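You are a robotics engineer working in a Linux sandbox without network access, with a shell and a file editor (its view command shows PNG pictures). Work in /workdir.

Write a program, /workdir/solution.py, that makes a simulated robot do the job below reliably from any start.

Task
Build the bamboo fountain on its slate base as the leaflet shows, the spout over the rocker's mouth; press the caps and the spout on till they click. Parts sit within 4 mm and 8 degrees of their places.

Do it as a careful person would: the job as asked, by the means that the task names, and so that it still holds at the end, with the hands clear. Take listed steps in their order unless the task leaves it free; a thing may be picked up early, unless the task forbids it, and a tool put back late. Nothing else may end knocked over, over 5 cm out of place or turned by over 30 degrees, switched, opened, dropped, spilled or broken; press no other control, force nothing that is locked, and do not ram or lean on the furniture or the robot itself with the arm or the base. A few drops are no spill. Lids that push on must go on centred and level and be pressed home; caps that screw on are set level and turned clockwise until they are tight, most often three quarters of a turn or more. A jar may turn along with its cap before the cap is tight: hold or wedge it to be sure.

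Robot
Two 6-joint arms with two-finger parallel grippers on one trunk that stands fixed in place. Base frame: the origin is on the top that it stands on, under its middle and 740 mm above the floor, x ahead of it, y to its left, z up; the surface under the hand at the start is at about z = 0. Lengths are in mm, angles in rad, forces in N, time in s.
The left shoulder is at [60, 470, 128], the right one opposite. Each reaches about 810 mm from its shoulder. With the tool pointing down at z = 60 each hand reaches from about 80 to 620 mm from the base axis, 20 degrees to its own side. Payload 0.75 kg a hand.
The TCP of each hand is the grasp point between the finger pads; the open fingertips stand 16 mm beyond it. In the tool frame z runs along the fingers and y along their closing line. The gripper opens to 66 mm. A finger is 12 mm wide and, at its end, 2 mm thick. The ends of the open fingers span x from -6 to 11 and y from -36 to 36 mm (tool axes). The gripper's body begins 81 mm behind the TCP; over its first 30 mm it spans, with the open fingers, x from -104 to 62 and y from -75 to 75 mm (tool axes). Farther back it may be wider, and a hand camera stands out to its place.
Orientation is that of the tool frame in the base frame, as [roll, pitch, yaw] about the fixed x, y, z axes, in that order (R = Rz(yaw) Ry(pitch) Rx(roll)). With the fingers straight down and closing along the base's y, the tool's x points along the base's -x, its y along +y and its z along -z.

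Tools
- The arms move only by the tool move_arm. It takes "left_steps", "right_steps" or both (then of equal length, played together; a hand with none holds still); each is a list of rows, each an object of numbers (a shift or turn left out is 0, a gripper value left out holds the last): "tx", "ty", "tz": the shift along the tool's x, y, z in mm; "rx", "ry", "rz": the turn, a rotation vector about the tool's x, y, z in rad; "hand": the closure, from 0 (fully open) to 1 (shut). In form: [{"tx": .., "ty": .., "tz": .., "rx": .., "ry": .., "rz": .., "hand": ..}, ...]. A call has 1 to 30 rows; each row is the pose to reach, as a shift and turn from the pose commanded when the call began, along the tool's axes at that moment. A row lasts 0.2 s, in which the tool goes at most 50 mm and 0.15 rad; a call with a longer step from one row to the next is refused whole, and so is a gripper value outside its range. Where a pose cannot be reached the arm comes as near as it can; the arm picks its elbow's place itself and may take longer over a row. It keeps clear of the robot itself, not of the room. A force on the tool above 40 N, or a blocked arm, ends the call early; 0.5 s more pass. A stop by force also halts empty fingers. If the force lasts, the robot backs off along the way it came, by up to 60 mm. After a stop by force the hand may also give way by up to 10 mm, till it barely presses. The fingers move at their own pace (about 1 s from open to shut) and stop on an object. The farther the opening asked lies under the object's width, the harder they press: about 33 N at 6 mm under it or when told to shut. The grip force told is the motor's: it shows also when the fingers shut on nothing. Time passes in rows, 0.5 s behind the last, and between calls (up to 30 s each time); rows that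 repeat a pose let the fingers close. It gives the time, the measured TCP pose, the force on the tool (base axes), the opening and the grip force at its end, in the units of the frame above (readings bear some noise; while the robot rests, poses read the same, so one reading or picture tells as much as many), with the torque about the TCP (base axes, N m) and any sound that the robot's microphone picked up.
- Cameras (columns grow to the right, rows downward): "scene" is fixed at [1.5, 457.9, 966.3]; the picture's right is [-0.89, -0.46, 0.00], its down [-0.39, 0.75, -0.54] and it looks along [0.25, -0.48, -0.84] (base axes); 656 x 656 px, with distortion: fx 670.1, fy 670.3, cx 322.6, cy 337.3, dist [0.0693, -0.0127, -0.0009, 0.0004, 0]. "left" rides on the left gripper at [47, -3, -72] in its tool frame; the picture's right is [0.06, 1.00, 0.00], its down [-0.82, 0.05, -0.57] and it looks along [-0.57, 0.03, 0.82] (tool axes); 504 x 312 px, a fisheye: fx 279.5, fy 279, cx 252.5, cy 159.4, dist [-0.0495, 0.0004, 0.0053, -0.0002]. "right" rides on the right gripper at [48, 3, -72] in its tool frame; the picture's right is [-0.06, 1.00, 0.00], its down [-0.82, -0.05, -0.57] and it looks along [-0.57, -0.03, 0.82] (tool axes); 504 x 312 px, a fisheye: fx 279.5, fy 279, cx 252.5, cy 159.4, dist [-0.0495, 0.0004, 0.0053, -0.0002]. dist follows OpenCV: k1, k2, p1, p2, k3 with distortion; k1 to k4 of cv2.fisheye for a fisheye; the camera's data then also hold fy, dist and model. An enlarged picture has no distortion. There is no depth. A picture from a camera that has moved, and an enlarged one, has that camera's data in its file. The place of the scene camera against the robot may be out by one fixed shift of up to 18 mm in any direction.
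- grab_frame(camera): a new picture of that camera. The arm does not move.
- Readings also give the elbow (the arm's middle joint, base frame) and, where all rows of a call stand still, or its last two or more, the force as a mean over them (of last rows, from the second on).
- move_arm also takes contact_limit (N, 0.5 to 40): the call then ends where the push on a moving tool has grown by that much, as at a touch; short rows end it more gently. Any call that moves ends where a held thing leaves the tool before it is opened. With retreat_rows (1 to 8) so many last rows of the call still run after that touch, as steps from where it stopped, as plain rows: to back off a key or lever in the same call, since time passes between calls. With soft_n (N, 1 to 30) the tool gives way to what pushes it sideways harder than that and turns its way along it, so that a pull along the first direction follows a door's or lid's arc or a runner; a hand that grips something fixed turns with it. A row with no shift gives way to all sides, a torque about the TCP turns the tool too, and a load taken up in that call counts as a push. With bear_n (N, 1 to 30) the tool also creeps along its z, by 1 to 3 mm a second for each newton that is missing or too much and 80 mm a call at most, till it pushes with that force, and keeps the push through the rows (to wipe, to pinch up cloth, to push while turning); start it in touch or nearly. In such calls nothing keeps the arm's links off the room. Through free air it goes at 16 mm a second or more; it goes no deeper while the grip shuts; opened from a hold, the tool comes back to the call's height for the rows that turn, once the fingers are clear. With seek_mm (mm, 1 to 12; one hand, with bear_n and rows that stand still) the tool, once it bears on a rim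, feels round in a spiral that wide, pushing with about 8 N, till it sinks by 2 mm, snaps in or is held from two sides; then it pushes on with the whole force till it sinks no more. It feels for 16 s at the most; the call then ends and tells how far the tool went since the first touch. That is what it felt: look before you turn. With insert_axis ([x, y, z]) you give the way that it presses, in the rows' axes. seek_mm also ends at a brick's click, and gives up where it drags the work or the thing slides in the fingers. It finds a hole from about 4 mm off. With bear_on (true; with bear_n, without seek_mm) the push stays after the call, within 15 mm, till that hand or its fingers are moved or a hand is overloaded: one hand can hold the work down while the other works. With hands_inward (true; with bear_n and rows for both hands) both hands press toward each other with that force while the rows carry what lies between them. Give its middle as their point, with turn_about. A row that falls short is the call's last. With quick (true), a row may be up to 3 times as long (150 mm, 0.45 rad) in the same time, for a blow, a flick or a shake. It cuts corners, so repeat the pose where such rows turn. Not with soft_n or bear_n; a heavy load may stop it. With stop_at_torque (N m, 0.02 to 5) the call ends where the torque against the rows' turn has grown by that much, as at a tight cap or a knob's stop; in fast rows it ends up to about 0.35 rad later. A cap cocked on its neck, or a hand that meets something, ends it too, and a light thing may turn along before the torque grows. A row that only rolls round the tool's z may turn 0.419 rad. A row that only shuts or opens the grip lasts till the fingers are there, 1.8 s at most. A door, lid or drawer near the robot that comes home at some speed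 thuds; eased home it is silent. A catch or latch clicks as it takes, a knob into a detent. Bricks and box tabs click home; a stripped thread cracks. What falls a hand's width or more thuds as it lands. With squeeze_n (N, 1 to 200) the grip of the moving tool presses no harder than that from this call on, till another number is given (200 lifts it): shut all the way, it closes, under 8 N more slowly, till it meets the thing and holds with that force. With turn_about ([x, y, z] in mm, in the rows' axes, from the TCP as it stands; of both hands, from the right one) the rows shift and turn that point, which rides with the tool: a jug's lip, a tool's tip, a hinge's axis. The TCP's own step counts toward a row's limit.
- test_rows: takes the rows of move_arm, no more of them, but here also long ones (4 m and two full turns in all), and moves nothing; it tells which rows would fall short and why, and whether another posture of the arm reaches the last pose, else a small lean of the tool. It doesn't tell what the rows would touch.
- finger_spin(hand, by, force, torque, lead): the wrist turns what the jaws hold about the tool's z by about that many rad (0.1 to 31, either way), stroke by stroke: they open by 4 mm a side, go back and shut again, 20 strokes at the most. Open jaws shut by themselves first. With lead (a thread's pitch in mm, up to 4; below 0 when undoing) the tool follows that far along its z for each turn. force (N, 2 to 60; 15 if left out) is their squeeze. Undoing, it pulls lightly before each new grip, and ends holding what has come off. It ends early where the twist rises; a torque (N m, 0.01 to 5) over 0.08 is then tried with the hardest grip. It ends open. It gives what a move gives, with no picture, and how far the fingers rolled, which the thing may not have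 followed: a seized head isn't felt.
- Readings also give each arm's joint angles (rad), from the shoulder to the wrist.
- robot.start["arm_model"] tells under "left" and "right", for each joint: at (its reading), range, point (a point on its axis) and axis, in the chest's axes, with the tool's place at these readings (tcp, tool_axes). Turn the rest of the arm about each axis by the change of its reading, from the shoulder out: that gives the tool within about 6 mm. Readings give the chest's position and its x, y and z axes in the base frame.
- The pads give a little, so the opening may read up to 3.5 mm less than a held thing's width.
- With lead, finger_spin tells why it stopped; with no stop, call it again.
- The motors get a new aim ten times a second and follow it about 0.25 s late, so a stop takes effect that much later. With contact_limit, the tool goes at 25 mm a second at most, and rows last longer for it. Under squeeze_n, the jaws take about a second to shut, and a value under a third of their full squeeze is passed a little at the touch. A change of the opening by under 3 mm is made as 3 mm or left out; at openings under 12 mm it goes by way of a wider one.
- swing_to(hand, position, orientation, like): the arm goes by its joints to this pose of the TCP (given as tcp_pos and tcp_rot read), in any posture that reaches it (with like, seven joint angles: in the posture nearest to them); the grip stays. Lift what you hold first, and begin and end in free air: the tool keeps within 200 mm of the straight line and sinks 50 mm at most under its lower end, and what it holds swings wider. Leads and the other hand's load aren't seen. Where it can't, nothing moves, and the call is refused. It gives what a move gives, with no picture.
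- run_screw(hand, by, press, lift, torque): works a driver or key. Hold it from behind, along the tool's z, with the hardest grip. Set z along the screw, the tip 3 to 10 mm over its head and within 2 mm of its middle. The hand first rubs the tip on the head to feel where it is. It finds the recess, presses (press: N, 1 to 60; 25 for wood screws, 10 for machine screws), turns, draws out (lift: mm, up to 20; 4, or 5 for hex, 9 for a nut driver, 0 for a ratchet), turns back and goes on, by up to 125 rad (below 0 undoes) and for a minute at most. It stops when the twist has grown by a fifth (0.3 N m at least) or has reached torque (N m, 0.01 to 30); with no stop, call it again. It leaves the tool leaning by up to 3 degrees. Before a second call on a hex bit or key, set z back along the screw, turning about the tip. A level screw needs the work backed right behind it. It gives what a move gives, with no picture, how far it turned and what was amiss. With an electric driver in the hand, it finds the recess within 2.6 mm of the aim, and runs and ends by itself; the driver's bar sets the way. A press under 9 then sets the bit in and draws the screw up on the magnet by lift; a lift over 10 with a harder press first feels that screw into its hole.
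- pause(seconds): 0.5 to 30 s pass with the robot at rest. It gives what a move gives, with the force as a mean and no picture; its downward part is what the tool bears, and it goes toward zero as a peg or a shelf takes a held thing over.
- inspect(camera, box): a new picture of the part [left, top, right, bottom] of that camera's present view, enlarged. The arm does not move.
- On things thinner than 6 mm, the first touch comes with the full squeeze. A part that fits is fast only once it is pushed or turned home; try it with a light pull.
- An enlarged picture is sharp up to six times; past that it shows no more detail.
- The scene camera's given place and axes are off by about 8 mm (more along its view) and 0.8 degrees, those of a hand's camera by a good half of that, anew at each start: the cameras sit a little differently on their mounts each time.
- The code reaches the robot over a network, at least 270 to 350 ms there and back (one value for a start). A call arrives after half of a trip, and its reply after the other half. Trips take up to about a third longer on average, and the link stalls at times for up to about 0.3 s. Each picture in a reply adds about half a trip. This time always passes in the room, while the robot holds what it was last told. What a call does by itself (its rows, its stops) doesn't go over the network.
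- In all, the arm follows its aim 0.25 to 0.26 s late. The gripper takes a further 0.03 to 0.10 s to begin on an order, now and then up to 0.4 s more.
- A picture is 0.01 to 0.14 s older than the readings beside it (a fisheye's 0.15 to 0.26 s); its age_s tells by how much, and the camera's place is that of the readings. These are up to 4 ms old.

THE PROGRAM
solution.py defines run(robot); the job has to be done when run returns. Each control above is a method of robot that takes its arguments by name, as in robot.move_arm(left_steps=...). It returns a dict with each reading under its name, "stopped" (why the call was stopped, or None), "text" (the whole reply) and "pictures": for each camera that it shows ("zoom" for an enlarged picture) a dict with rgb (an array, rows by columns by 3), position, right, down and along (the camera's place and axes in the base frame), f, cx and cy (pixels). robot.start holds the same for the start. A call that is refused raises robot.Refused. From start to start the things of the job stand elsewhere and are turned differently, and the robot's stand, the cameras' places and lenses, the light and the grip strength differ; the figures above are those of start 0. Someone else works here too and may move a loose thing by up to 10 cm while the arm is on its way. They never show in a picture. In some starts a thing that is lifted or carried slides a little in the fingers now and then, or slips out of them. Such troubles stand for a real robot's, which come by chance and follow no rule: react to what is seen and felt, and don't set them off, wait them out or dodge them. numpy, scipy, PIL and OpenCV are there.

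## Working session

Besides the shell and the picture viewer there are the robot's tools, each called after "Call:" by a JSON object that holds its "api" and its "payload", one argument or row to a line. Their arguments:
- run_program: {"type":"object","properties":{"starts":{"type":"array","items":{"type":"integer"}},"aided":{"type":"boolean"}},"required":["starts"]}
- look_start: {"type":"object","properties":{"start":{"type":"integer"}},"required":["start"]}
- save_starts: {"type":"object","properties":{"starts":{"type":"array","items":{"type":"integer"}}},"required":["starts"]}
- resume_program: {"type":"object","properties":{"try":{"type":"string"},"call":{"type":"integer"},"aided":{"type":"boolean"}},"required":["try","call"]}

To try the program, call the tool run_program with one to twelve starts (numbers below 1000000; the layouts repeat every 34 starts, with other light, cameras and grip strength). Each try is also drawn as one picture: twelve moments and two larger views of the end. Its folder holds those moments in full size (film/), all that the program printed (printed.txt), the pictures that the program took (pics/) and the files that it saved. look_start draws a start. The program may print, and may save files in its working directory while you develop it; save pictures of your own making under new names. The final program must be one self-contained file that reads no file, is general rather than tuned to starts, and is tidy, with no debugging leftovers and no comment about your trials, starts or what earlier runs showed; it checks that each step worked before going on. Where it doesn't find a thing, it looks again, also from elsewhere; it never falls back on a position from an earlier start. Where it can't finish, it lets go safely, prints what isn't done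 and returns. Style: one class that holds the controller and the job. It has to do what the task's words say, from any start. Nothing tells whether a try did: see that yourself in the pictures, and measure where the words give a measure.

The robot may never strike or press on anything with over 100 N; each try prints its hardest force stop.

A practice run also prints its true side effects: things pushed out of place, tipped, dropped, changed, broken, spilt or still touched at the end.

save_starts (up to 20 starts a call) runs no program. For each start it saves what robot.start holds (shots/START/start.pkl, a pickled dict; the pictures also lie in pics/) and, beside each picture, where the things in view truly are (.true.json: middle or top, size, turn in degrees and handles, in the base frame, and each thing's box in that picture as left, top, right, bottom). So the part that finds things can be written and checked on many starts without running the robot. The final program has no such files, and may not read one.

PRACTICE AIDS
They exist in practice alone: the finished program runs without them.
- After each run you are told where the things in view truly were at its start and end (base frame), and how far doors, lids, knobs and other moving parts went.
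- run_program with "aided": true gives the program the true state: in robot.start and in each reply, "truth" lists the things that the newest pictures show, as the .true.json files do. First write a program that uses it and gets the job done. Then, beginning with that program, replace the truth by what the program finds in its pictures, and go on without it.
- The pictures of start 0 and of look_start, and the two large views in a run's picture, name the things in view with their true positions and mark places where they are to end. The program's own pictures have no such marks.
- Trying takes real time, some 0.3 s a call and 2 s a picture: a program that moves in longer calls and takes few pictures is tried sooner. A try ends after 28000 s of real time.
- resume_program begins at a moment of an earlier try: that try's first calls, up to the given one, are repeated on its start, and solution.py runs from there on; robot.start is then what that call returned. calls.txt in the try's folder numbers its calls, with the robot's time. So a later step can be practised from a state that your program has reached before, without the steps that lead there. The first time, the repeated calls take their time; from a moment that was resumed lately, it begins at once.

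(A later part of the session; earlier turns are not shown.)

View /workdir/tmp/a.png

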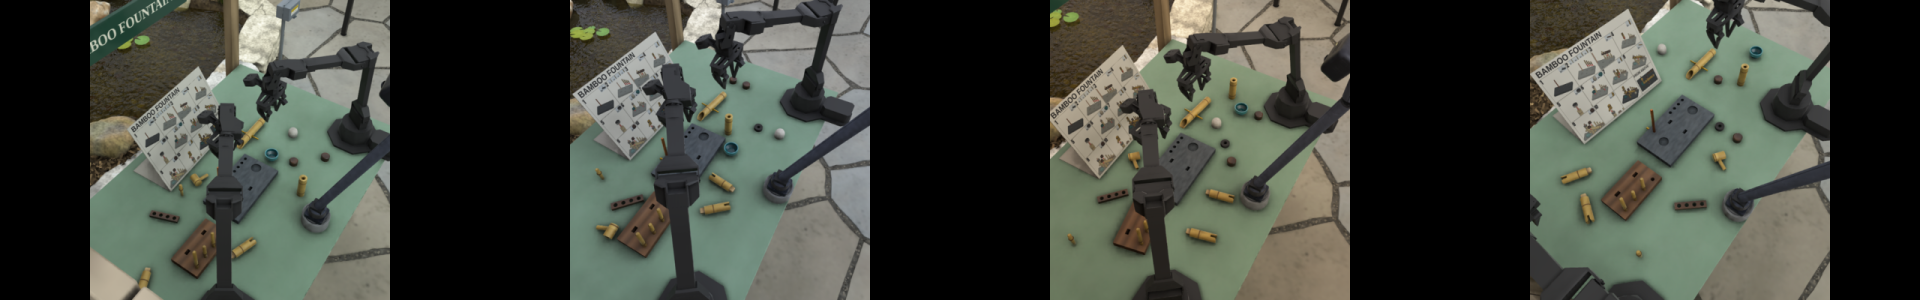

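Call:
{"api": "save_starts", "payload": {
  "starts": [34,36,37,38,39,40,42,46,48,49,50,53]
}}

```text
shots/34: start.pkl, pics/000_scene.true.json, pics/000_right.true.json, pics/000_left.true.json
shots/36: start.pkl, pics/000_scene.true.json, pics/000_right.true.json, pics/000_left.true.json
shots/37: start.pkl, pics/000_scene.true.json, pics/000_right.true.json, pics/000_left.true.json
shots/38: start.pkl, pics/000_scene.true.json, pics/000_right.true.json, pics/000_left.true.json
shots/39: start.pkl, pics/000_scene.true.json, pics/000_right.true.json, pics/000_left.true.json
shots/40: start.pkl, pics/000_scene.true.json, pics/000_right.true.json, pics/000_left.true.json
shots/42: start.pkl, pics/000_scene.true.json, pics/000_right.true.json, pics/000_left.true.json
shots/46: start.pkl, pics/000_scene.true.json, pics/000_right.true.json, pics/000_left.true.json
shots/48: start.pkl, pics/000_scene.true.json, pics/000_right.true.json, pics/000_left.true.json
shots/49: start.pkl, pics/000_scene.true.json, pics/000_right.true.json, pics/000_left.true.json
shots/50: start.pkl, pics/000_scene.true.json, pics/000_right.true.json, pics/000_left.true.json
shots/53: start.pkl, pics/000_scene.true.json, pics/000_right.true.json, pics/000_left.true.json
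```

```bash
cd /workdir && wc -l src/*.py && cat src/c_parts.py && cat src/h_plan.py
```

```text
   205 src/a_kin.py
   115 src/b_solid.py
   218 src/c_parts.py
   248 src/d_vision.py
   261 src/e_arm.py
   216 src/f_look.py
   225 src/g_find.py
   149 src/h_plan.py
   465 src/i_job.py
    72 src/y_dev.py
     4 src/z_run.py
  2178 total


# ---------------------------------------------------------------- the robot's bodies

def loft(*sections):
    """Convex bodies between rectangles, each given as (x range, y range, z)."""
    rings = [block(xs, ys, [z]) for xs, ys, z in sections]
    return [np.vstack(pair) for pair in zip(rings, rings[1:])]


KNUCKLE = ((-21, 18), (3, 20), -24)
FINGERTIP = shape(loft(((0, 8.5), (0, 1.6), 16), KNUCKLE), spacing=50)
FINGER_ROOT = shape(loft(KNUCKLE, ((-26, 28), (5, 26), -50), ((-26, 28), (-8, 28), -78)), spacing=50)
PALM = shape([block((-20, 26), (-76, 76), (-100, -76)), block((-45, 25), (-40, 40), (-145, -100)),
              block((-110, -45), (-24, 24), (-142, -95)), block((26, 63), (-14, 14), (-100, -74))], spacing=50)
WRIST = shape([block((-42, 25), (-35, 35), (-222, -145))], spacing=50)
UPPER_LINK = shape([block((-22, 22), (-22, 22), (0, 300)), block((-25, 25), (-48, 48), (-25, 70)),
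                    block((-25, 85), (-48, 48), (250, 325))], spacing=50)
LOWER_LINK = shape([block((-22, 75), (-52, 52), (-22, 22)), block((75, 200), (-24, 24), (-24, 24)),
                    block((165, 300), (-34, 34), (-34, 34))], spacing=50)
PLINTH = shape([lathe((104, 0), (104, 14)), lathe((70, 0), (62, 80)), lathe((55, 80), (55, 150)),
                block((-205, -60), (-55, 55), (0, 45))], spacing=50)
KEEP_OUT = shape([lathe((100, -50), (113, 80))], spacing=50)  # round a plinth; the controller bars the hand from it
MAST = shape([lathe((58, 0), (58, 50), (35, 110)), np.vstack([circle(32, 60), circle(32, 580, -170)]),
              block((-210, -70), (-75, 75), (580, 760))], spacing=50)
SLAB_OF_ROOM = shape([block((-2000, 2000), (-2000, 2000), (-500, 0))], spacing=4000)
UPPER_BEADS = np.array([[0, 0, 130, 32], [0, 0, 180, 32], [0, 0, 230, 32], [10, 0, 285, 55], [60, 0, 300, 55]], float)
LOWER_BEADS = np.array([[x, 0, 0, 55 if x < 80 else 40] for x in range(40, 301, 26)], float)
FINGER_SKIN = np.vstack([skin(FINGERTIP, 4), skin(FINGER_ROOT, 11)])
PALM_SKIN = skin(PALM, 15)


def finger_poses(opening):
    right = pose(opening / 2 * Y)
    return right, np.diag([1, -1, 1, 1]) @ right


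def hand_points(opening):
    """Points on the gripper in the tool frame, and the margin that each needs."""
    points = np.vstack([apply(T, FINGER_SKIN) for T in finger_poses(opening)] + [PALM_SKIN])
    return points, np.interp(points[:, 2], [-100, -24, 16], [7, 3, 1.5])


def holds_for(form, grips, turns):
    """Ways to hold a shape: the tool's pose in its frame, the width between the pads, and a cost."""
    found = []
    for point, width, lines, cost in grips:
        shut, wide = hand_points(width + 1)[0], hand_points(width + 9)[0]
        for line, sign, angle in itertools.product(lines, (1, -1)[:1 + (turns == 1)], np.radians(range(-165, 181, 15))):
            along = -rot(angle * line) @ unit(Z - line[2] * line)
            R = np.column_stack([np.cross(sign * line, along), sign * line, along])
            tool = pose(point - R @ PAD, R)
            if all(distance(form, apply(backed(tool, back), points), 5).min() > room
                   for back, points, room in ((0, shut, 0), (0, wide, 2), (15, wide, 2), (35, wide, 2))):
                found.append(Bag(tool=tool, width=width, cost=cost + 0.3 * min(angle ** 2, 2.5)))
    return found


# ---------------------------------------------------------------- the fountain's parts

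SLAB = 22.0
CANE_HOLES = [(40 + 26 * k, 62) for k in range(4)]
HOLDER_HOLES = [(u, v) for u in (-69, -23, 23, 69) for v in (-35, 35)]
CANE_FOOT = 6.0
MORTISES = [(5, 36), (5, -36)]
ROD, ROD_TOP = (-66, 56), 159
BOWL_RECESS, STONE_RECESS = (-78, 0), (102.4, 0)
ON_SIDE, UPSIDE_DOWN = rot(np.pi / 2 * Y), rot(np.pi * X)


def resting(form, R):
    """The pose of a shape turned by R, with its middle over the origin and its lowest point at height zero."""
    return pose([*-(R @ form.centre)[:2], -(form.points @ R[2]).min()], R)


def nodes(radius, heights, R=np.eye(3), width=3.6):
    """Marks for the dark rings round a bamboo tube."""
    return [(circle(radius, z + side * width / 2) @ R.T, circle(1) @ R.T) for z in heights for side in (-1, 1)]


def flipped(point, axis=Y):
    return nudged(np.eye(4), [0, 0, 0, *np.pi * axis], point)


def kind(name, form, turns, grips=(), rests=(), tumbles=(), axis=Z, twins=()):
    """A kind of thing. It looks the same after each of so many turns about its z (0: any turn).

    grips are (pad point, width, closing lines, cost);
    rests are the attitudes in which it may be put down, tumbles those in which it may also be found;
    twins are the changes of pose after which it looks nearly the same."""
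    return Bag(name=name, form=form, turns=turns, holds=holds_for(form, grips, turns), axis=axis, twins=twins,
               skin=skin(form, max(6, form.radius / 10)),
               rests=[resting(form, R) for R in rests], tumbles=[resting(form, R) for R in tumbles])


def cane_kind(name, length):
    form = shape([lathe((4.2, 0), (5.9, 3), (5.9, length - 3), (4.2, length)), lathe((8.45, 39), (8.45, 41))],
                 nodes(8.5, [40], width=2), "bamboo")
    lying = rot((np.pi / 2 + (-0.07 if length < 80 else 2.5 / (length - 44))) * Y)
    return kind(name, form, 0, [((length - 14) * Z, 12, [Y], 0)], [lying], [np.eye(3)], twins=[flipped(length / 2 * Z)])


def is_cane(kind):
    return kind.name.endswith("cane")


def post_kind():
    prong = cut(cut(lathe((14, 84), (14, 100), (12.4, 103)), -X, 3.6 * X), [-1, 0, 0.5], [3.6, 0, 97])
    tenon = np.vstack([oblong(14.2, 6.2, 0), oblong(18, 10, 3), oblong(18, 10, 16)])
    form = shape([tenon, lathe((14, 15), (14, 84)), prong, prong * [-1, 1, 1]], nodes(14.1, [44.8]), "bamboo")
    rolled = [ON_SIDE @ rot(k * np.pi / 4 * Z) for k in range(4)]
    lines = circle(1, count=24)[:12]
    twins = [end @ spin(k * np.pi / 4) for end in (flipped(59 * Z), np.eye(4)) for k in range(1, 5)][:-1]
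    return kind("post", form, 2, [(72 * Z, 28, lines, 0), (50 * Z, 28, lines, 0.4)], rolled, [np.eye(3), UPSIDE_DOWN], twins=twins)


def rocker_kind():
    across, slant = rot(np.pi / 2 * X).T, np.array([-1, 0, 1.355])
    tube = cut(lathe((15, -79), (15, 104)) @ ON_SIDE.T, slant, -63.6 * X)
    axle, hub = lathe((1.8, -47), (2.8, -45), (2.8, 45), (1.8, 47)) @ across, lathe((5.7, -19.3), (5.7, 19.3)) @ across
    bore = circle(11) @ ON_SIDE.T
    ends = [(bore + 104 * X, X), (bore + np.outer(bore @ slant - 63.6, X), unit(slant))]
    form = shape([tube, axle, hub], ends + nodes(15.1, [-18, 85], ON_SIDE), "bamboo")
    grips = [(np.array([x, 0, 1]), 30, [Y], cost) for x, cost in ((32, 0), (48, 0.4), (-30, 0.8))]
    return kind("rocker", form, 1, grips, [np.eye(3)], [UPSIDE_DOWN], X, [flipped(16 * X, axis) for axis in (X, Y, Z)])


def spout_kind():
    root = pose(28.3 * Z, rot((np.pi / 2 + 0.186) * X))
    nozzle = apply(root, lathe((6.45, 0), (6.45, 54.1)))
    body, node = lathe((14.9, 0), (14.9, 42.1), (8.2, 43.3), (2, 43.7)), lathe((15.35, 36), (15.35, 38))
    form = shape([body, node, nozzle], [(circle(8.2), -Z)], "bamboo")
    lines = circle(1, count=8)[:4]
    grips = [(26 * Z, 30, [X], 0), (38 * Z, 30, lines, 0.6), (40.5 * Z, 30, lines, 0.8), (8 * Z, 30, lines, 1.0),
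             (4 * Z, 30, [Y], 1.4), (apply(root, 30 * Z), 13, [root[:3, 1]], 1.8)]
    lying = [rot(0.16 * X) @ rot(side * np.pi / 2 * Y) for side in (-1, 1)]
    return kind("spout", form, 1, grips, [np.eye(3)] + lying, [UPSIDE_DOWN], twins=[flipped(21.5 * Z)])


def round_kind(name, bodies, circles, colour, grips, rests=(), tumbles=(), marks=()):
    """A body of revolution; circles gives the radii of the lines on its top and bottom faces."""
    faces = ((np.vstack(bodies)[:, 2].max(), Z), (0, -Z))
    form = shape(bodies, [*marks, *((circle(radius, z), normal) for radius, (z, normal) in zip(circles, faces))], colour)
    twins = [flipped(form.centre) for R in tumbles if R is UPSIDE_DOWN]
    return kind(name, form, 0, [(z * Z, width, [Y], cost) for z, width, cost in grips], [np.eye(3), *rests], tumbles, twins=twins)


CANES = [cane_kind(name, length) for name, length in
         (("longest cane", 120), ("long cane", 102), ("medium cane", 84), ("short cane", 66))]
POST, ROCKER, SPOUT = post_kind(), rocker_kind(), spout_kind()
COLUMN = round_kind("column", [lathe((14.9, 0), (14.9, 100))], [8.7, 8.7], "bamboo", [(86, 30, 0), (60, 30, 0.3)],
                    [ON_SIDE], marks=nodes(15, [20, 80]))
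COLLAR = round_kind("collar", [lathe((17.9, 0), (17.9, 12.9))], [7.85, 7.85], "cord", [(10, 35, 0), (12, 35, 0.5)], tumbles=[ON_SIDE])
CAP = round_kind("cap", [lathe((17.8, 0), (17.8, 18.3), (15, 21.2))], [15, 14.7], "wood", [(12, 36, 0)], [ON_SIDE], [UPSIDE_DOWN])
BOWL = round_kind("bowl", [lathe((17, 0), (18.4, 2), (18.4, 9)), lathe((18.4, 8.9), (27.9, 15.6), (27.9, 30))],
                  [24.4], "glaze", [(23, 56, 0)], [rot(np.pi / 3 * Y)], [UPSIDE_DOWN, ON_SIDE])
STONE = round_kind("stone", [lathe((19.7, 0), (20.1, 16), (19.2, 23.6), (17, 29.6), (13.5, 34.6), (8, 37), (2, 38.5))],
                   [], "stone", [(19, 39, 0)], [ON_SIDE], [UPSIDE_DOWN])
RAIL = kind("rail", shape([block((-54, 54), (-12, 12), (0, 12))],
                          [(circle(7.06, z, x), up) for x in (-39, -13, 13, 39) for z, up in ((12, Z), (0, -Z))], "wood"), 2,
            [(np.array([x, 0, z]), 24, [Y], (x / 40) ** 2 + (z - 10) / 4) for x in (0, -26, 26, -48, 48) for z in (10, 12)],
            [np.eye(3)], [rot(np.pi / 2 * X)], X)
BASE = kind("slate base", shape(
    [block((-140, 140), (-80, 80), (0, SLAB)), lathe((5, SLAB - 1), (5, ROD_TOP - 3), (3.3, ROD_TOP)) + [*ROD, 0]],
    [(circle(6.3, SLAB, *hole), Z) for hole in CANE_HOLES] + [(oblong(18.9, 10.9, SLAB, *hole), Z) for hole in MORTISES]
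    + [(circle(18.8, SLAB, *BOWL_RECESS), Z), (circle(20.8, SLAB, *STONE_RECESS), Z)], "slate", 2.5), 1, rests=[np.eye(3)])
HOLDER = kind("holder", shape([block((-95, 95), (-55, 55), (0, SLAB))], colour="wood", spacing=3), 2, rests=[np.eye(3)])
LEAFLET = kind("leaflet", shape([np.vstack([block((0, 193), (-210, 210), [0]), block([146], (-210, 210), [269])])],
                                colour="paper", spacing=8), 1, rests=[np.eye(3)])


def offset(kind, T, U):
    """Distance of the middles and angle between two poses of a kind of thing, its symmetry allowed for."""
    shift = np.linalg.norm(apply(T, kind.form.centre) - apply(U, kind.form.centre))
    if not kind.turns:
        return shift, angle_between(T[:3, 2], U[:3, 2])
    return shift, min(np.linalg.norm(rotvec(inv(T) @ U @ spin(2 * np.pi * k / kind.turns))) for k in range(kind.turns))


def alike(kind, T, U, shift, angle):
    return (np.array(offset(kind, T, U)) < [shift, angle]).all()


def beside(board, part):
    """How far beside a board a part lies; less than zero if it is over it."""
    return (np.abs(apply(inv(board.T) @ part.T, part.kind.skin)) - board.kind.form.half)[:, :2].max(1).min()


def apart(part, other):
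    return clearance(apply(part.T, part.kind.skin), 0, [(other.kind.form, other.T, 0)], 100)


def step(kind, place, height, entry, pitch=0.0, clicks=False):
    """A part's seat in the base's frame; it begins to engage so far above it."""
    return Bag(kind=kind, seat=pose([*place, height], rot(pitch * Y)), entry=entry, clicks=clicks,
               part=None, tries=0, setbacks=0, reviews=0)


def leaflet_steps():
    """The leaflet's steps in their order."""
    return [*(step(cane, hole, CANE_FOOT, SLAB - CANE_FOOT) for cane, hole in zip(CANES[::-1], CANE_HOLES[::-1])),
            step(RAIL, np.mean(CANE_HOLES, 0), CANE_FOOT + 41, 79),
            step(COLUMN, ROD, SLAB, ROD_TOP - SLAB),
            step(COLLAR, ROD, SLAB + 100, ROD_TOP - SLAB - 100),
            step(STONE, STONE_RECESS, SLAB - 7, 7),
            step(BOWL, BOWL_RECESS, SLAB - 7, 7),
            *(step(POST, mortise, SLAB - 15, 15) for mortise in MORTISES),
            step(ROCKER, np.mean(MORTISES, 0), 94, 19, pitch=0.25),
            *(step(CAP, mortise, 102, 8, clicks=True) for mortise in MORTISES),
            step(SPOUT, ROD, 135.2, ROD_TOP - 135.2, clicks=True)]


def variants(kind, T):
    """The poses in which a kind of thing looks as it does at T."""
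    if not kind.turns and abs(T[2, 2]) < 0.9:
        T = T @ spin(np.arctan2(T[2, 1], T[2, 0]))
    count = kind.turns or 24
    return np.array([T @ spin(2 * np.pi * k / count) for k in range(count)])

    # ------------------------------------------------------------ planning

    def goal_of(self, step):
        return self.base.T @ step.seat

    def loose_parts(self):
        return [thing for thing in self.things if thing.kind.holds and not thing.built]

    def built_before(self, kind):
        """The parts that will have been added by the time that a kind's turn comes, as obstacles."""
        last = max(index for index, step in enumerate(self.steps) if step.kind is kind)
        return [(step.kind.form, self.goal_of(step), 0) for step in self.steps[:last] if not step.part]

    def reach_costs(self, arm, tools, lift):
        """Costs of gripping or letting go at many tool poses, by the arm's postures there and on the ways out."""
        costs = np.full(tools.shape[:-2], np.inf)
        palm_height = (tools[..., 2, :3] @ PALM.points.T).min(-1) + tools[..., 2, 3]
        usable = (tools[..., 2, 2] < 0.05) & (np.abs(tools[..., 2, 1]) < 0.4) & (palm_height > 7)
        tools = tools[usable]
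        postures = self.rough_postures(arm, np.array([tools, backed(tools, STANDOFF), raised(tools, lift)]))
        costs[usable] = ((awkwardness(postures).T * [0.6, 0.2, 0.3]).sum(1)
                         + 0.35 * np.arccos(np.clip(-tools[:, 2, 2], -1, 1)) ** 2 + 10 * tools[:, 2, 1] ** 2)
        return costs

    def room_at(self, arm, tool, width, lift, obstacles):
        """The cost of what is in the way of a grip at a tool pose, and the opening to come and go with."""
        best, q = (np.inf, SPAN), self.posture(arm, tool)
        openings = [(min(width + extra, SPAN), cost) for extra, cost in ((18, 0), (9, 0.7))
                    if q is not None and self.gap(arm, q, min(width + extra, SPAN), obstacles, 1) > -0.3]
        ways = [raised(tool, 7), backed(tool, 20), backed(tool, 45), backed(tool, STANDOFF), raised(tool, lift / 2), raised(tool, lift)]
        postures = [self.posture(arm, way) for way in ways if openings]
        for opening, cost in openings if all(p is not None for p in postures) else ():
            if cost < best[0]:
                least = min(self.gap(arm, p, span, obstacles, 6) for p, span in zip(postures, [opening] * 3 + [SPAN, width, width]))
                if least > 0:
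                    cost += (6 - least) ** 2 / 14 + (20 - self.plinth_room(arm, q, opening)) ** 2 / 150
                    best = min(best, (cost, opening))
        return best

    def place(self, kind, holds, T, entry, obstacles, jitter=0.02):
        """A pose of a part with the cost of each hand's each hold on it; what is in the way is added on demand."""
        poses = variants(kind, T)
        tools = poses[None] @ np.array([hold.tool for hold in holds])[:, None]
        costs = np.array([self.reach_costs(arm, tools, entry + 25) for arm in self.arms])
        costs += np.array([[hold.cost / 2] for hold in holds]) + self.random.uniform(0, jitter, costs.shape)
        costs = costs.reshape(-1, len(poses))
        return Bag(holds=holds, entry=entry, obstacles=obstacles, poses=poses, costs=costs, best=costs.min(1), openings={}, asked={})

    def checked(self, place, choice, ask=False):
        """Whether the cheapest way to use a hand and hold at a place has been checked for room; if not, it is now."""
        key = (choice, place.costs[choice].argmin())
        if np.isinf(place.best[choice]) or key in (place.asked if ask else place.openings):
            return True
        arm, hold = self.arms[choice // len(place.holds)], place.holds[choice % len(place.holds)]
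        tool = place.poses[key[1]] @ hold.tool
        if ask:
            place.asked[key] = cost = 0 if self.allowed(arm, tool, place.openings[key]) else np.inf
        else:
            cost, place.openings[key] = self.room_at(arm, tool, hold.width, place.entry + 25, place.obstacles)
        place.costs[key] += cost
        place.best[choice] = place.costs[choice].min()
        return False

    def stops(self, part, goal, room, count):
        """Poses in which a part can be put down to be gripped anew, each with the depth that it goes in."""
        kind, others = part.kind, self.standing(part) + self.fixtures()
        seats = [(self.goal_of(step), step.entry) for step in self.steps
                 if step.kind is kind is POST or is_cane(step.kind) and is_cane(kind)]
        found = [(T, entry) for T, entry in seats if goal is not None and not alike(kind, T, goal, 5, 1)
                 and clearance(apply(T, [30 * Z]), 0, self.standing(self.base), 12) >= 12]
        for _ in range(20 * count):
            spot = self.random.uniform([90, self.table_ends[0] + 130, 0], [580, self.table_ends[1] - 90, 0])
            roll = self.random.uniform(0, np.pi) * (kind is POST)
            T = pose(spot) @ spin(self.random.uniform(0, 2 * np.pi)) @ self.random.choice(kind.rests) @ spin(roll)
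            if len(found) < count and clearance(apply(T, kind.skin[::3]), 0, others, room) >= room:
                found.append((T, 0))
        return found

    def cheapest_chain(self, places, ends, bound=np.inf):
        """The cheapest chain of carries from the first of some places to one of the ends:
        its cost, and the choice of hand and hold and the place for its first carry."""
        while True:
            table = np.array([place.best for place in places], np.float32)
            left = np.where(ends, 0, np.inf).astype(np.float32)
            for _ in range(min(len(places) - 1, 5)):
                putting = table + left[:, None]
                taking = table + putting.min(0)
                left = np.minimum(left, taking.min(1) + CARRY_COST)
            if not taking[0].min() < bound:
                return np.inf, None, None
            links, at = [], 0
            while not ends[at]:
                choice = taking[at].argmin()
                links += [(places[at], choice), (places[at := putting[:, choice].argmin()], choice)]
            if all(self.checked(*link, ask) for ask in (False, True) for link in [links[-1], *links]):
                return taking[0].min(), links[1][1], links[1][0]

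    def plan(self, part, step):
        """The next carry of a part: toward its goal if it is the step's, by way of stops where need be; else just aside."""
        kind, obstacles, jitter = part.kind, self.obstacles(part), 0.02 + 0.3 * step.setbacks
        holds = kind.holds + [Bag(tool=inv(arm.grip), width=arm.width + 1.5, cost=0) for arm in self.arms if arm.held]
        for arm in self.arms:
            arm.trim = np.eye(4)
        source = self.place(kind, holds, part.T, 15, obstacles, jitter)
        for index, arm in enumerate(self.arms):
            if arm.held:
                source.best[:] = np.where(np.arange(len(source.best)) == (index + 1) * len(holds) - 1, 0, np.inf)
                source.openings = source.asked = dict.fromkeys(np.ndindex(source.costs.shape))
        goal = self.goal_of(step) if kind is step.kind else None
        best, targets = (np.inf, None, None), []
        if goal is not None:
            targets = [self.place(kind, holds, goal, step.entry, obstacles, jitter)]
            best = self.cheapest_chain([source, *targets], [False, True])
        stops = []
        for room, count in ((60, 60 * len(kind.rests)), (25, 150 * len(kind.rests))):
            if best[0] > (CARRY_COST + 0.5 if not stops else 4 * CARRY_COST):
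                for place, choice in itertools.product([source, *targets], range(len(source.best))):
                    while not self.checked(place, choice):
                        pass
                around = obstacles if targets else obstacles + self.built_before(kind)
                stops += [self.place(kind, holds, T, entry, around, jitter) for T, entry in self.stops(part, goal, room, count)]
                ends = [False] + [True] * len(targets) + [not targets] * len(stops)
                best = min(best, self.cheapest_chain([source, *targets, *stops], ends, best[0]), key=lambda chain: chain[0])
        cost, choice, end = best
        if np.isinf(cost):
            return None
        arm, hold = self.arms[choice // len(holds)], holds[choice % len(holds)]
        take, put = (place.costs[choice].argmin() for place in (source, end))
        self.dev("PLAN", kind.name, arm.side, "final" if targets and end is targets[0] else end.poses[put][:3, 3].round(), "cost", cost, "pad", apply(hold.tool, PAD), "z", (source.poses[take] @ hold.tool)[:3, 2], (end.poses[put] @ hold.tool)[:3, 2], source.openings[choice, take], end.openings[choice, put])  #dev
        return Bag(part=part, arm=arm, hold=hold, start=source.poses[take], take_opening=source.openings[choice, take],
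                   end=end.poses[put], put_opening=end.openings[choice, put], entry=end.entry,
                   final=any(end is target for target in targets), wary=step.tries < 3)

    def taking_cost(self, part, obstacles):
        place = self.place(part.kind, part.kind.holds, part.T, 15, obstacles)
        while not self.checked(place, place.best.argmin()):
            pass
        return place.best.min()

    def hindrance(self):
        """A loose part that lies on the base, or that the growing fountain would put out of reach."""
        fixed = self.obstacles(*self.loose_parts())
        for part in self.loose_parts():
            room, later = beside(self.base, part), self.built_before(part.kind)
            if later and (room < -5 or room < 120
                          and self.taking_cost(part, fixed + later) >= max(self.taking_cost(part, fixed) + 1, 2.5)):
                return part
        return None
```

```bash
cd /workdir && cat src/i_job.py
```

```text
    # ------------------------------------------------------------ close looks

    def close_views(self, points, border=14):
        return [view for view in (self.look(arm, points, border) for arm in (None, *self.arms)) if view]

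    def close_fit(self, views, part, place, spread, worker):
        """Fits a part, and the base with it, to the views of all cameras.

        place(x, trim) is its pose for the six parameters x and a correction of the working hand's pose."""
        self.dev_fit(views, part, worker)  #dev
        form, about, middle = part.kind.form, self.tool(worker)[:3, 3], place(np.zeros(6), np.eye(4))[:3, 3]
        aims = [apply(view.camera, np.linalg.norm(middle - view.camera[:3, 3]) * Z) for view in views]
        slack = [[0.5] * 3 + [0.0003] * 3 if view.arm is None else [2.0] * 3 + [0.004] * 3 for view in views]
        full_spread = spread_of(np.ones(6), [1.5] * 3, [0.005] * 3, *slack)
        full_spread[:6, :6] = spread

        def trim(x):
            return nudged(np.eye(4), x[6:12], about)

        def poses(x, twin):
            cameras = [trim(x) @ view.camera if view.arm is worker else nudged(view.camera, v, aim)
                       for view, aim, v in zip(views, aims, x[12:].reshape(-1, 6))]
            T = place(x[:6], trim(x)) @ twin
            return [(camera, T) for camera in cameras] + [(camera, self.base.T) for camera in cameras]

        def run(start, reaches, twin=np.eye(4)):
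            screens = self.standing(part, self.base) + [(form, poses(start, twin)[0][1], reaches[0] / 2 + 1)]
            pairs = [(view, form, self.standing(part)) for view in views] + [(view, BASE.form, screens) for view in views]
            result = fit(pairs, lambda x: poses(x, twin), full_spread, reaches, start)
            lines = result.lines[:len(views)]
            result.pairs = pairs  #dev
            result.T, result.trim, result.twin = result.poses[0][1], trim(result.x), twin
            result.match = sum(line.match * line.seen for line in lines) / (sum(line.seen for line in lines) + 5)
            result.merit = result.match - 0.008 * result.strain
            return result

        best = run(np.zeros(len(full_spread)), (4, 3, 2))
        for attempt in range(14):
            if best.match > 0.93 - 0.012 * attempt:
                break
            start = np.zeros(len(full_spread))
            start[:6] = self.random.multivariate_normal(np.zeros(6), spread) * np.minimum(attempt, np.repeat([1.5, 1 + attempt / 5], 3))
            best = max(best, run(start, (10, 6, 3.5, 2)), key=lambda result: result.merit)
        rivals = [run(best.x, (10, 6, 3.5, 2), twin) for twin in part.kind.twins if best.match < 0.93 and not worker.held]
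        self.dev_rivals = [best.merit] + [r.merit for r in rivals]  #dev
        best = max([best, *(rival for rival in rivals if rival.merit > max(best.merit + 0.05, 0.78))], key=lambda result: result.merit)
        if not np.allclose(best.twin, np.eye(4)): self.dev("NOTE twin", part.kind.name, np.array(self.dev_rivals))  #dev
        return run(best.x, (2, 1.5), best.twin)

    def locate(self, part, T, worker, seated=False, views=None, wary=False):
        """Looks closely at a part that should rest at T; gives its pose, or None if it is not there."""
        kind, middle, axis = part.kind, apply(T, part.kind.form.centre), T[:3, :3] @ part.kind.axis
        points = apply(T, kind.form.points)
        views = views or self.close_views(np.vstack([points, oblong(70, 70, SLAB, *middle[:2])]) if seated else points, 22)
        spread = spread_of([3, 3, 4], [0.06] * 3) if seated else spread_of([5, 5, 1], [0.04, 0.04, 0.1])
        if kind.turns and kind is not RAIL:
            spread[3:, 3:] += (0.2 if kind is POST and not seated else 0.05) * np.outer(axis, axis)
        result = self.close_fit(views, part, lambda x, _: nudged(T, x, middle), spread, worker)
        shown, fill = np.array([filled(view, camera, kind.form, result.T, self.standing(part))
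                                for view, (camera, _) in zip(views, result.poses)]).T
        self.dev_show("locate " + kind.name, views, result, result.pairs)  #dev
        self.dev("    moved", apply(result.T, kind.form.centre) - middle, np.degrees(result.x[3:6]), "trim", result.x[6:9], "fill", fill, "match", result.match)  #dev
        if not convincing(result.match - 0.15 * wary, shown @ fill / (shown.sum() + 1e-9)):
            return None
        worker.trim = result.trim @ worker.trim
        return result.T

    def locate_load(self, arm):
        """Measures how the part lies in the fingers and where the hand is against the base."""
        kind, tool, grip = arm.held.kind, self.tool(arm), arm.grip
        points = apply(tool @ grip, kind.form.points)
        views = self.close_views(np.vstack([points, oblong(70, 70, SLAB, *points.mean(0)[:2])]))
        spread = spread_of([4, 1, 4], [0.03, 0.15, 0.03])
        if kind.turns:
            spread[3:, 3:] += 0.02 * np.outer(grip[:3, :3] @ kind.axis, grip[:3, :3] @ kind.axis)
        result = self.close_fit(views, arm.held, lambda x, trim: trim @ tool @ nudged(grip, x, PAD), spread, arm)
        self.dev_show("load " + kind.name, views, result, result.pairs)  #dev
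        self.dev("    grip", result.x[:3], np.degrees(result.x[3:6]), "trim", result.x[6:9], np.degrees(result.x[9:12]), "tip", (result.T - tool @ grip)[:3, 3], "match", result.match)  #dev
        if result.match < 0.62:
            return False
        arm.trim, arm.grip = result.trim @ arm.trim, nudged(grip, result.x[:6], PAD) @ result.twin
        return True

    def change_view(self, arm, T):
        """Moves an empty hand to some other place from which its camera sees a point."""
        arm.trim, target = np.eye(4), T[:3, 3]
        screens = self.standing() + self.arm_bodies(self.other(arm))
        choices = self.viewpoints(arm, target, (200, 400), (0.3, 1.1), 20)
        choices.sort(key=lambda q: hidden(circle(25, 25, count=4) + target, self.camera(arm, q)[:3, 3], screens).sum())
        self.go_to_any(arm, choices[:8])

    def forget(self, things):
        self.things = [thing for thing in self.things if not any(thing is other for other in things)]
        for step in self.steps:
            if any(step.part is thing for thing in things):
                step.part = None

    def find_again(self, things):
        self.dev("FIND AGAIN", [thing.kind.name for thing in things], things[0].T[:3, 3])  #dev
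        self.forget(things)
        self.search([thing.kind for thing in things], apply(things[0].T, things[0].kind.form.centre))

    def check_table(self):
        """Finds anew the things that the scene camera no longer shows at their places; tells if all were there."""
        things = [thing for thing in self.things if thing.kind is not LEAFLET
                  and not any(other.kind is thing.kind and alike(thing.kind, thing.T, other.T, 4, 0.2) for other in self.suspects)]
        view = self.look(None, np.vstack([apply(thing.T, thing.kind.skin[::20]) for thing in [self.base, *things]]), 20)
        for thing in things:
            if thing.kind.holds:
                shown, fill = filled(view, view.camera, thing.kind.form, thing.T, self.standing(thing))
                moved = shown > 0.6 and fill < 0.25
            else:
                finding = self.examine(thing.kind, thing.T, [view], thing)
                moved = finding.shown > 0.4 and not (finding.match > 0.55 and alike(thing.kind, finding.T, thing.T, 6, 0.04))
                self.dev("    board", thing.kind.name, finding.shown, finding.match, np.array(offset(thing.kind, finding.T, thing.T)))  #dev
            if not moved:
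                continue
            self.dev("NOTE moved", thing.kind.name)  #dev
            self.suspects.append(Bag(kind=thing.kind, T=thing.T))
            if thing is self.base:
                self.follow_base()
            elif thing.built:
                self.review([step for step in self.steps if step.part is thing])
            else:
                self.find_again([thing] + [part for part in self.loose_parts() if thing.kind is HOLDER and beside(thing, part) < 0])
            return False
        return True

    # ------------------------------------------------------------ handling parts

    def grip(self, arm, opening):
        self.play(arm, [arm.command], opening)

    def relax(self, arm):
        self.play(arm, [self.command_for(arm, arm.q)])

    def withdraw(self, arm, tool, pace):
        """Moves straight toward a pose, as far as the arm reaches."""
        self.follow(arm, self.line(arm, self.tool(arm), tool, 8)[0] or [arm.q], pace, free=False)

    def take(self, carry):
        """Grips a part and lifts it clear; tells False if it or another thing has been moved meanwhile."""
        arm, hold, part = carry.arm, carry.hold, carry.part
        self.travel(arm, self.posture(arm, backed(carry.start @ hold.tool, STANDOFF)), SPAN)
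        T = self.locate(part, carry.start, arm, beside(self.base, part) < 0, wary=carry.wary)
        if T is not None:
            part.T = T
        if not self.check_table():
            return False
        if T is None:
            self.find_again([part])
        if T is None or not alike(part.kind, T, carry.start, 6, 0.17):
            return False
        tool = T @ hold.tool
        tool = raised(tool, max(0, 2 - apply(tool, hand_points(carry.take_opening)[0])[:, 2].min()))
        self.slide(arm, backed(tool, 40), opening=carry.take_opening)
        self.settle(arm, backed(tool, 40), tolerance=2.5)
        self.slide(arm, backed(tool, 1), 12)
        self.settle(arm, tool, tolerance=1.2)
        grip = inv(self.tool(arm)) @ T
        self.grip(arm, 0)
        self.dev("  gripped", part.kind.name, arm.opening, "of", hold.width, self.reply[arm.side + "_finger_force"], self.dev_miss); self.dev_miss.clear()  #dev
        if not -5 < arm.opening - hold.width < 3:
            raise Setback(f"the fingers missed the {part.kind.name}")
        arm.held, arm.grip, arm.width = part, pose(-apply(grip @ hold.tool, PAD)[1] * Y) @ grip, arm.opening
        self.withdraw(arm, raised(self.tool(arm), 38), 12)
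        self.check_load(arm)
        return True

    def check_load(self, arm):
        if arm.opening < arm.width - 6:
            raise Setback(f"the {arm.held.kind.name} slipped out of the fingers")

    def load_pose(self, arm):
        return self.tool(arm) @ arm.grip

    def tool_for(self, arm, T):
        """The tool pose that puts the held part at T."""
        return T @ inv(arm.grip)

    def watch_load(self, carry):
        """Sees how the part lies in the fingers, and checks that it can be set in like that."""
        arm = carry.arm
        self.check_load(arm)
        if not self.locate_load(arm):
            self.change_view(self.other(arm), self.load_pose(arm))
            if not self.locate_load(arm):
                return
        tool = self.tool_for(arm, carry.end)
        slide = untwist(arm.grip @ carry.hold.tool)
        if np.linalg.norm(slide * np.repeat([1, 60], 3)) > 6:
            postures = [self.posture(arm, way) for way in (tool, raised(tool, carry.entry + 12), backed(tool, 40))]
            if any(q is None or self.gap(arm, q, carry.put_opening, self.obstacles()) < -2 for q in postures):
                raise Setback(f"the {arm.held.kind.name} has shifted in the fingers")

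    def align(self, carry, T, tip, tolerance):
        """Brings the held part to a pose, most exactly at one of its points, by sight."""
        arm = carry.arm
        for _ in range(4):
            self.settle(arm, self.tool_for(arm, T), apply(arm.grip, tip), tolerance)
            self.watch_load(carry)
            miss = apply(self.load_pose(arm), tip) - apply(T, tip)
            self.dev("    align", miss, np.degrees(offset(arm.held.kind, self.load_pose(arm), T)[1]), self.dev_miss); self.dev_miss.clear()  #dev
            if np.linalg.norm(miss * [1, 1, 0.3]) < 1.4 * tolerance and alike(arm.held.kind, self.load_pose(arm), T, 9, 0.04 * tolerance):
                break

    def lower(self, arm, goal, catches):
        """Lowers the held part straight down to its goal, in short steps at the heights where it may catch.

        Where it does catch, the hand circles a little."""
        def sink(ways, pace):
            path = [self.posture(arm, self.tool_for(arm, pose(way) @ goal)) for way in ways]
            if any(q is None for q in path):
                raise Setback(f"the {arm.side} arm cannot reach")
            self.follow(arm, path, pace, free=False)
            self.dev_miss.append(("W" if len(ways) > 1 else round(float(aim), 1), *np.round(self.load_pose(arm)[:3, 3] - goal[:3, 3], 1).tolist(), arm.force[2]))  #dev
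            return self.load_pose(arm)[2, 3] - goal[2, 3]

        aim = height = self.load_pose(arm)[2, 3] - goal[2, 3]
        while aim > -3 and height - aim < (4.5 if arm.force[2] > 10 else 8.5):
            free = min([aim - catch - 2 for catch in catches if height > catch - 4] + [aim - 2, 18])
            aim = max(aim - max(free, 4), -3)
            height = sink([aim * Z], 25)
            if height - aim > 3.5 and any(-4 < height - catch < 2.5 for catch in catches if catch):
                height = sink([*circle(2.5, aim, count=8), aim * Z], 2.5)
        self.dev("    lower", self.dev_miss); self.dev_miss.clear()  #dev

    def let_go(self, arm, opening):
        """Opens the fingers and backs away along them."""
        if arm.held:
            arm.held.T, arm.held = self.load_pose(arm), None
        self.grip(arm, opening)
        self.withdraw(arm, backed(self.tool(arm), STANDOFF), 16)
        self.grip(arm, SPAN)

    def put(self, carry):
        """Carries the held part over its goal and sets it in."""
        arm, goal, kind = carry.arm, carry.end, carry.part.kind
        tip, catches = np.zeros(3) if carry.entry else kind.form.centre, [carry.entry]
        if carry.final and kind is RAIL:
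            tip, catches = apply(inv(goal) @ self.base.T, [*CANE_HOLES[0], goal[2, 3]]), [carry.entry - 18 * k for k in range(4)]
        if carry.final and kind is ROCKER:
            goal = goal @ pose(R=rot(-0.04 * Y))
        arm.trim, self.clicked, self.presses = np.eye(4), False, 0
        self.travel(arm, self.posture(arm, self.tool_for(arm, raised(goal, carry.entry + 22))))
        self.watch_load(carry)
        for _ in range(5):
            self.slide(arm, self.tool_for(arm, raised(goal, carry.entry + 12)))
            self.align(carry, raised(goal, carry.entry + 6), tip, 1.0 if carry.entry else 3.0)
            self.lower(arm, goal, catches)
            if carry.entry and self.load_pose(arm)[2, 3] - goal[2, 3] < min(catches) - 2.5:
                self.locate_load(arm)
            height = self.load_pose(arm)[2, 3] - goal[2, 3]
            if not carry.entry or self.clicked or height < min(catches) - 3.5:
                if arm.force[2] > 6:
                    self.relax(arm)
                return self.let_go(arm, carry.put_opening)
            self.withdraw(arm, raised(self.tool(arm), carry.entry + 10 - height), 12)
        raise Setback(f"the {kind.name} does not go in")

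    def push(self, arm, point):
        """Bears straight down at a point, firmly and then ever harder till something has clicked; then eases off."""
        top = self.tool(arm)
        for force in (9, 14, 19, 23, 27, 31, 34):
            sunk = top[2, 3] - self.tool(arm)[2, 3]
            q = self.posture(arm, raised(top, -sunk))
            if q is None or self.clicked and force > 28 or sunk > 14:
                break
            frames = chain(np.zeros(3), q + arm.errors[:6])
            load = torques(frames, apply(frames.tool @ inv(top), point), -force * Z)
            command = self.command_for(arm, q, np.tanh(load * GIVE / 0.01)) + GIVE * load
            self.play(arm, np.linspace(arm.command, command, 3)[1:])
            self.dev("    push", force, self.tool(arm)[:3, 3] - top[:3, 3], arm.force)  #dev
        self.relax(arm)

    def touch(self, part, point, shifts, leans):
        """Sets the shut fingertips on a point of a part, in a posture in which they can go on by one of some shifts."""
        tools = np.array([pose(point, rot(k * np.pi / 8 * Z) @ rot((np.pi + lean) * Y)) @ pose(-TIP) for k in range(16) for lean in leans])
        choices = [(cost + 8 * (1 + tool[2, 2]) + np.linalg.norm(self.tool(arm)[:3, 3] - point) / 1500
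                    + self.random.uniform(0, 0.2), arm, tool)
                   for arm in self.arms for cost, tool in zip(self.reach_costs(arm, tools, 30), tools) if np.isfinite(cost)]
        for shift, (_, arm, tool) in itertools.product(shifts, sorted(choices, key=lambda choice: choice[0])):
            if all(self.room_at(arm, way, 0, 30, self.obstacles(part))[0] < 1 for way in (tool, pose(shift) @ tool)):
                break
        else:
            raise Setback(f"no hand can get at the {part.kind.name}")
        self.make_way(arm, [raised(tool, STANDOFF), tool, pose(shift) @ tool], apply(part.T, part.kind.skin[::6]))
        self.travel(arm, self.posture(arm, raised(tool, 35)), 0)
        self.grip(arm, 0)
        self.locate(part, part.T, arm, seated=True)
        self.slide(arm, raised(tool, 8))
        self.settle(arm, raised(tool, 6), TIP, 1.5)
        self.slide(arm, raised(tool, -3), 2, free=False)
        return arm, tool, shift

    def press(self, part, step):
        """Presses a part that sits loosely on its place home."""
        top = apply(raised(self.goal_of(step), 1), part.kind.form.points[:, 2].max() * Z)
        top[2] = max(top[2], apply(part.T, part.kind.form.points)[:, 2].max())
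        arm, tool, _ = self.touch(part, top, [-5 * Z], np.linspace(-0.3, 0.3, 5))
        self.push(arm, top)
        self.presses += 1
        self.withdraw(arm, raised(tool, 50), 12)
        self.grip(arm, SPAN)
        self.follow_up(part, self.goal_of(step), arm)

    def drag(self, part):
        """Draws a low part that no hand can grip over the table, to where it has more room."""
        points, others = apply(part.T, part.kind.skin), self.standing(part) + self.fixtures()
        shifts = sorted(circle(55, count=16), key=lambda way: -sum(clearance(points + k * way, 0, others, 80) for k in (0.3, 0.6, 1)))
        top = apply(part.T, part.kind.form.centre + 13 * X * (part.kind is RAIL))
        top[2] = points[:, 2].max()
        arm, tool, shift = self.touch(part, top, shifts[:5], np.linspace(-0.45, 0.45, 7))
        self.slide(arm, raised(tool, -6), 6, free=False)
        self.slide(arm, pose(shift) @ raised(tool, -6), 6, free=False)
        self.withdraw(arm, pose(shift) @ raised(tool, STANDOFF), 12)
        self.grip(arm, SPAN)
        part.T = pose(shift) @ part.T
        self.follow_up(part, part.T, arm)

    def make_way(self, arm, tools, points):
        """Parks the other hand clear of an arm's coming tool poses, with its camera on some points."""
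        busy = [arm.q] + [self.posture(arm, tool) for tool in tools]
        self.watch(self.other(arm), points, [q for q in busy if q is not None])

    def bring(self, carry):
        """Makes one carry, and looks at what came of it."""
        arm, part = carry.arm, carry.part
        tools = [T @ carry.hold.tool for T in (carry.start, carry.end)]
        self.make_way(arm, [*(backed(tool, STANDOFF) for tool in tools), *tools, raised(tools[1], carry.entry + 5)],
                      apply(raised(carry.end, carry.entry + 5), part.kind.skin[::6]))
        if arm.held or self.take(carry):
            self.put(carry)
            self.follow_up(part, carry.end, arm)

    def follow_up(self, part, meant, worker):
        """Sees where a part has come to rest. If it seems to sit amiss, it is looked at from elsewhere too."""
        found, seated = [], beside(self.base, part) < 0
        for attempt, guess in enumerate((meant, part.T, meant) if seated else (meant,)):
            if attempt:
                self.change_view(worker, guess)
            T = self.locate(part, guess, worker, seated)
            if T is not None:
                found.append(T)
                self.dev("RESULT", part.kind.name, (inv(self.base.T) @ T)[:3, 3], np.array(offset(part.kind, T, meant)), self.clicked)  #dev
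                if alike(part.kind, T, meant, *SEATED):
                    break
        if found:
            part.T = found[-1]
        else:
            self.find_again([part])

    # ------------------------------------------------------------ the job

    def advance(self, step):
        """Does the next thing that a step needs."""
        kind, goal = step.kind, self.goal_of(step)
        held = [arm.held for arm in self.arms if arm.held]
        done = [other for other in self.steps if other.part]
        part = min((part for part in self.loose_parts() if part.kind is kind), key=lambda part: offset(kind, part.T, goal)[0], default=None)
        home = not step.clicks or self.clicked and self.presses > 0
        if held:
            self.move_one(held, step)
        elif done and step.reviews < step.setbacks // 2:
            step.reviews += 1
            self.review(done)
        elif part is None:
            if self.search([kind]):
                raise Setback(f"the {kind.name} was not found")
        elif not home and self.presses < 2 and alike(kind, part.T, raised(goal, 2.5), 4.5, SEATED[1]):
            self.press(part, step)
        elif home and alike(kind, part.T, goal, *(CLICKED_ON if kind is CAP else SEATED)):
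            part.built, step.part, self.clicked, self.presses = True, part, False, 0
        else:
            first = step.setbacks < 2 and step.tries < 12 and self.hindrance() or part
            near = [other for other in self.loose_parts() if other is not first and apart(other, first) < 70]
            self.move_one([first, *sorted(near, key=lambda other: apart(other, first))], step)

    def move_one(self, parts, step):
        """Carries the first of some parts for which there is a way; failing that, drags the first into the open."""
        carry = next(filter(None, (self.plan(part, step) for part in parts)), None)
        if carry:
            self.bring(carry)
        elif apply(parts[0].T, parts[0].kind.skin)[:, 2].max() < 40 and not any(arm.held for arm in self.arms):
            self.drag(parts[0])
        else:
            raise Setback(f"no hand can bring the {step.kind.name}")

    def recover(self):
        """Gets the hands clear after a setback, and looks for a part that has been lost."""
        for arm in self.arms:
            part = arm.held
            if part:
                self.withdraw(arm, raised(self.tool(arm), 25), 12)
                self.grip(arm, 0)
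                part.T = self.load_pose(arm)
                if arm.opening > arm.width - 6:
                    continue
            if part or self.tool(arm)[2, 3] < CRUISE_HEIGHT + 15:
                self.let_go(arm, min(max(arm.opening, arm.width if part else 0) + 15, SPAN))
            if part:
                self.find_again([part])

    def assemble(self):
        """Works at the first step that is not done, till all are or one has been tried too often."""
        upset = False
        while (step := next((step for step in self.steps if not step.part), None)) and step.tries < 24 and step.setbacks < 7:
            step.tries += 1
            try:
                if upset:
                    self.recover()
                upset = False
                self.advance(step)
                if all(other.part for other in self.steps):
                    self.review(self.steps)
            except (Setback, self.robot.Refused) as setback:
                print(f"Setback: {setback}")
                self.dev("SETBACK", setback)  #dev
                step.setbacks, upset = step.setbacks + 1, True

    def review(self, steps):
        """Looks the parts of finished steps over, and reopens the steps whose parts are out of place."""
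        points = np.vstack([apply(self.goal_of(step), step.kind.skin[::25]) for step in steps])
        for arm in self.arms:
            self.watch(arm, points, [self.other(arm).q])
        views, amiss = self.close_views(points, 25), []
        for step in steps:
            T = self.locate(step.part, self.goal_of(step), self.arms[0], True, views)
            self.arms[0].trim = np.eye(4)
            if T is None or not alike(step.kind, T, self.goal_of(step), *SEATED):
                amiss.append(step)
        for step in amiss:
            part, goal = step.part, self.goal_of(step)
            self.dev("NOTE amiss", step.kind.name)  #dev
            self.follow_up(part, goal, min(self.arms, key=lambda arm: np.linalg.norm(arm.shoulder - goal[:3, 3])))
            if not alike(step.kind, part.T, goal, *(CLICKED_ON if step.kind is CAP else SEATED)):
                part.built, step.part = False, None

    def leave(self):
        """Sets down what a hand still holds, and takes both hands clear."""
        for arm in self.arms:
            try:
                if arm.held:
                    carry = self.plan(arm.held, Bag(kind=None, tries=0, setbacks=0))
                    if carry:
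                        self.put(carry)
                    else:
                        self.lower(arm, raised(self.load_pose(arm), -self.load_pose(arm)[2, 3]), range(0, 400, 4))
                        self.let_go(arm, SPAN)
                self.recover()
                self.uncover(arm, self.table_spots(ends=(-250, 250)))
            except (Setback, self.robot.Refused) as setback:
                print(f"Setback: {setback}")

    def build(self):
        try:
            self.survey()
            self.assemble()
        except (Setback, self.robot.Refused) as setback:
            print(f"Setback: {setback}")
        self.leave()
        undone = [step.kind.name for step in self.steps if not step.part]
        print("Not in place: " + ", ".join(undone) if undone else "The fountain is built.")
        self.dev("END", undone)  #dev
```

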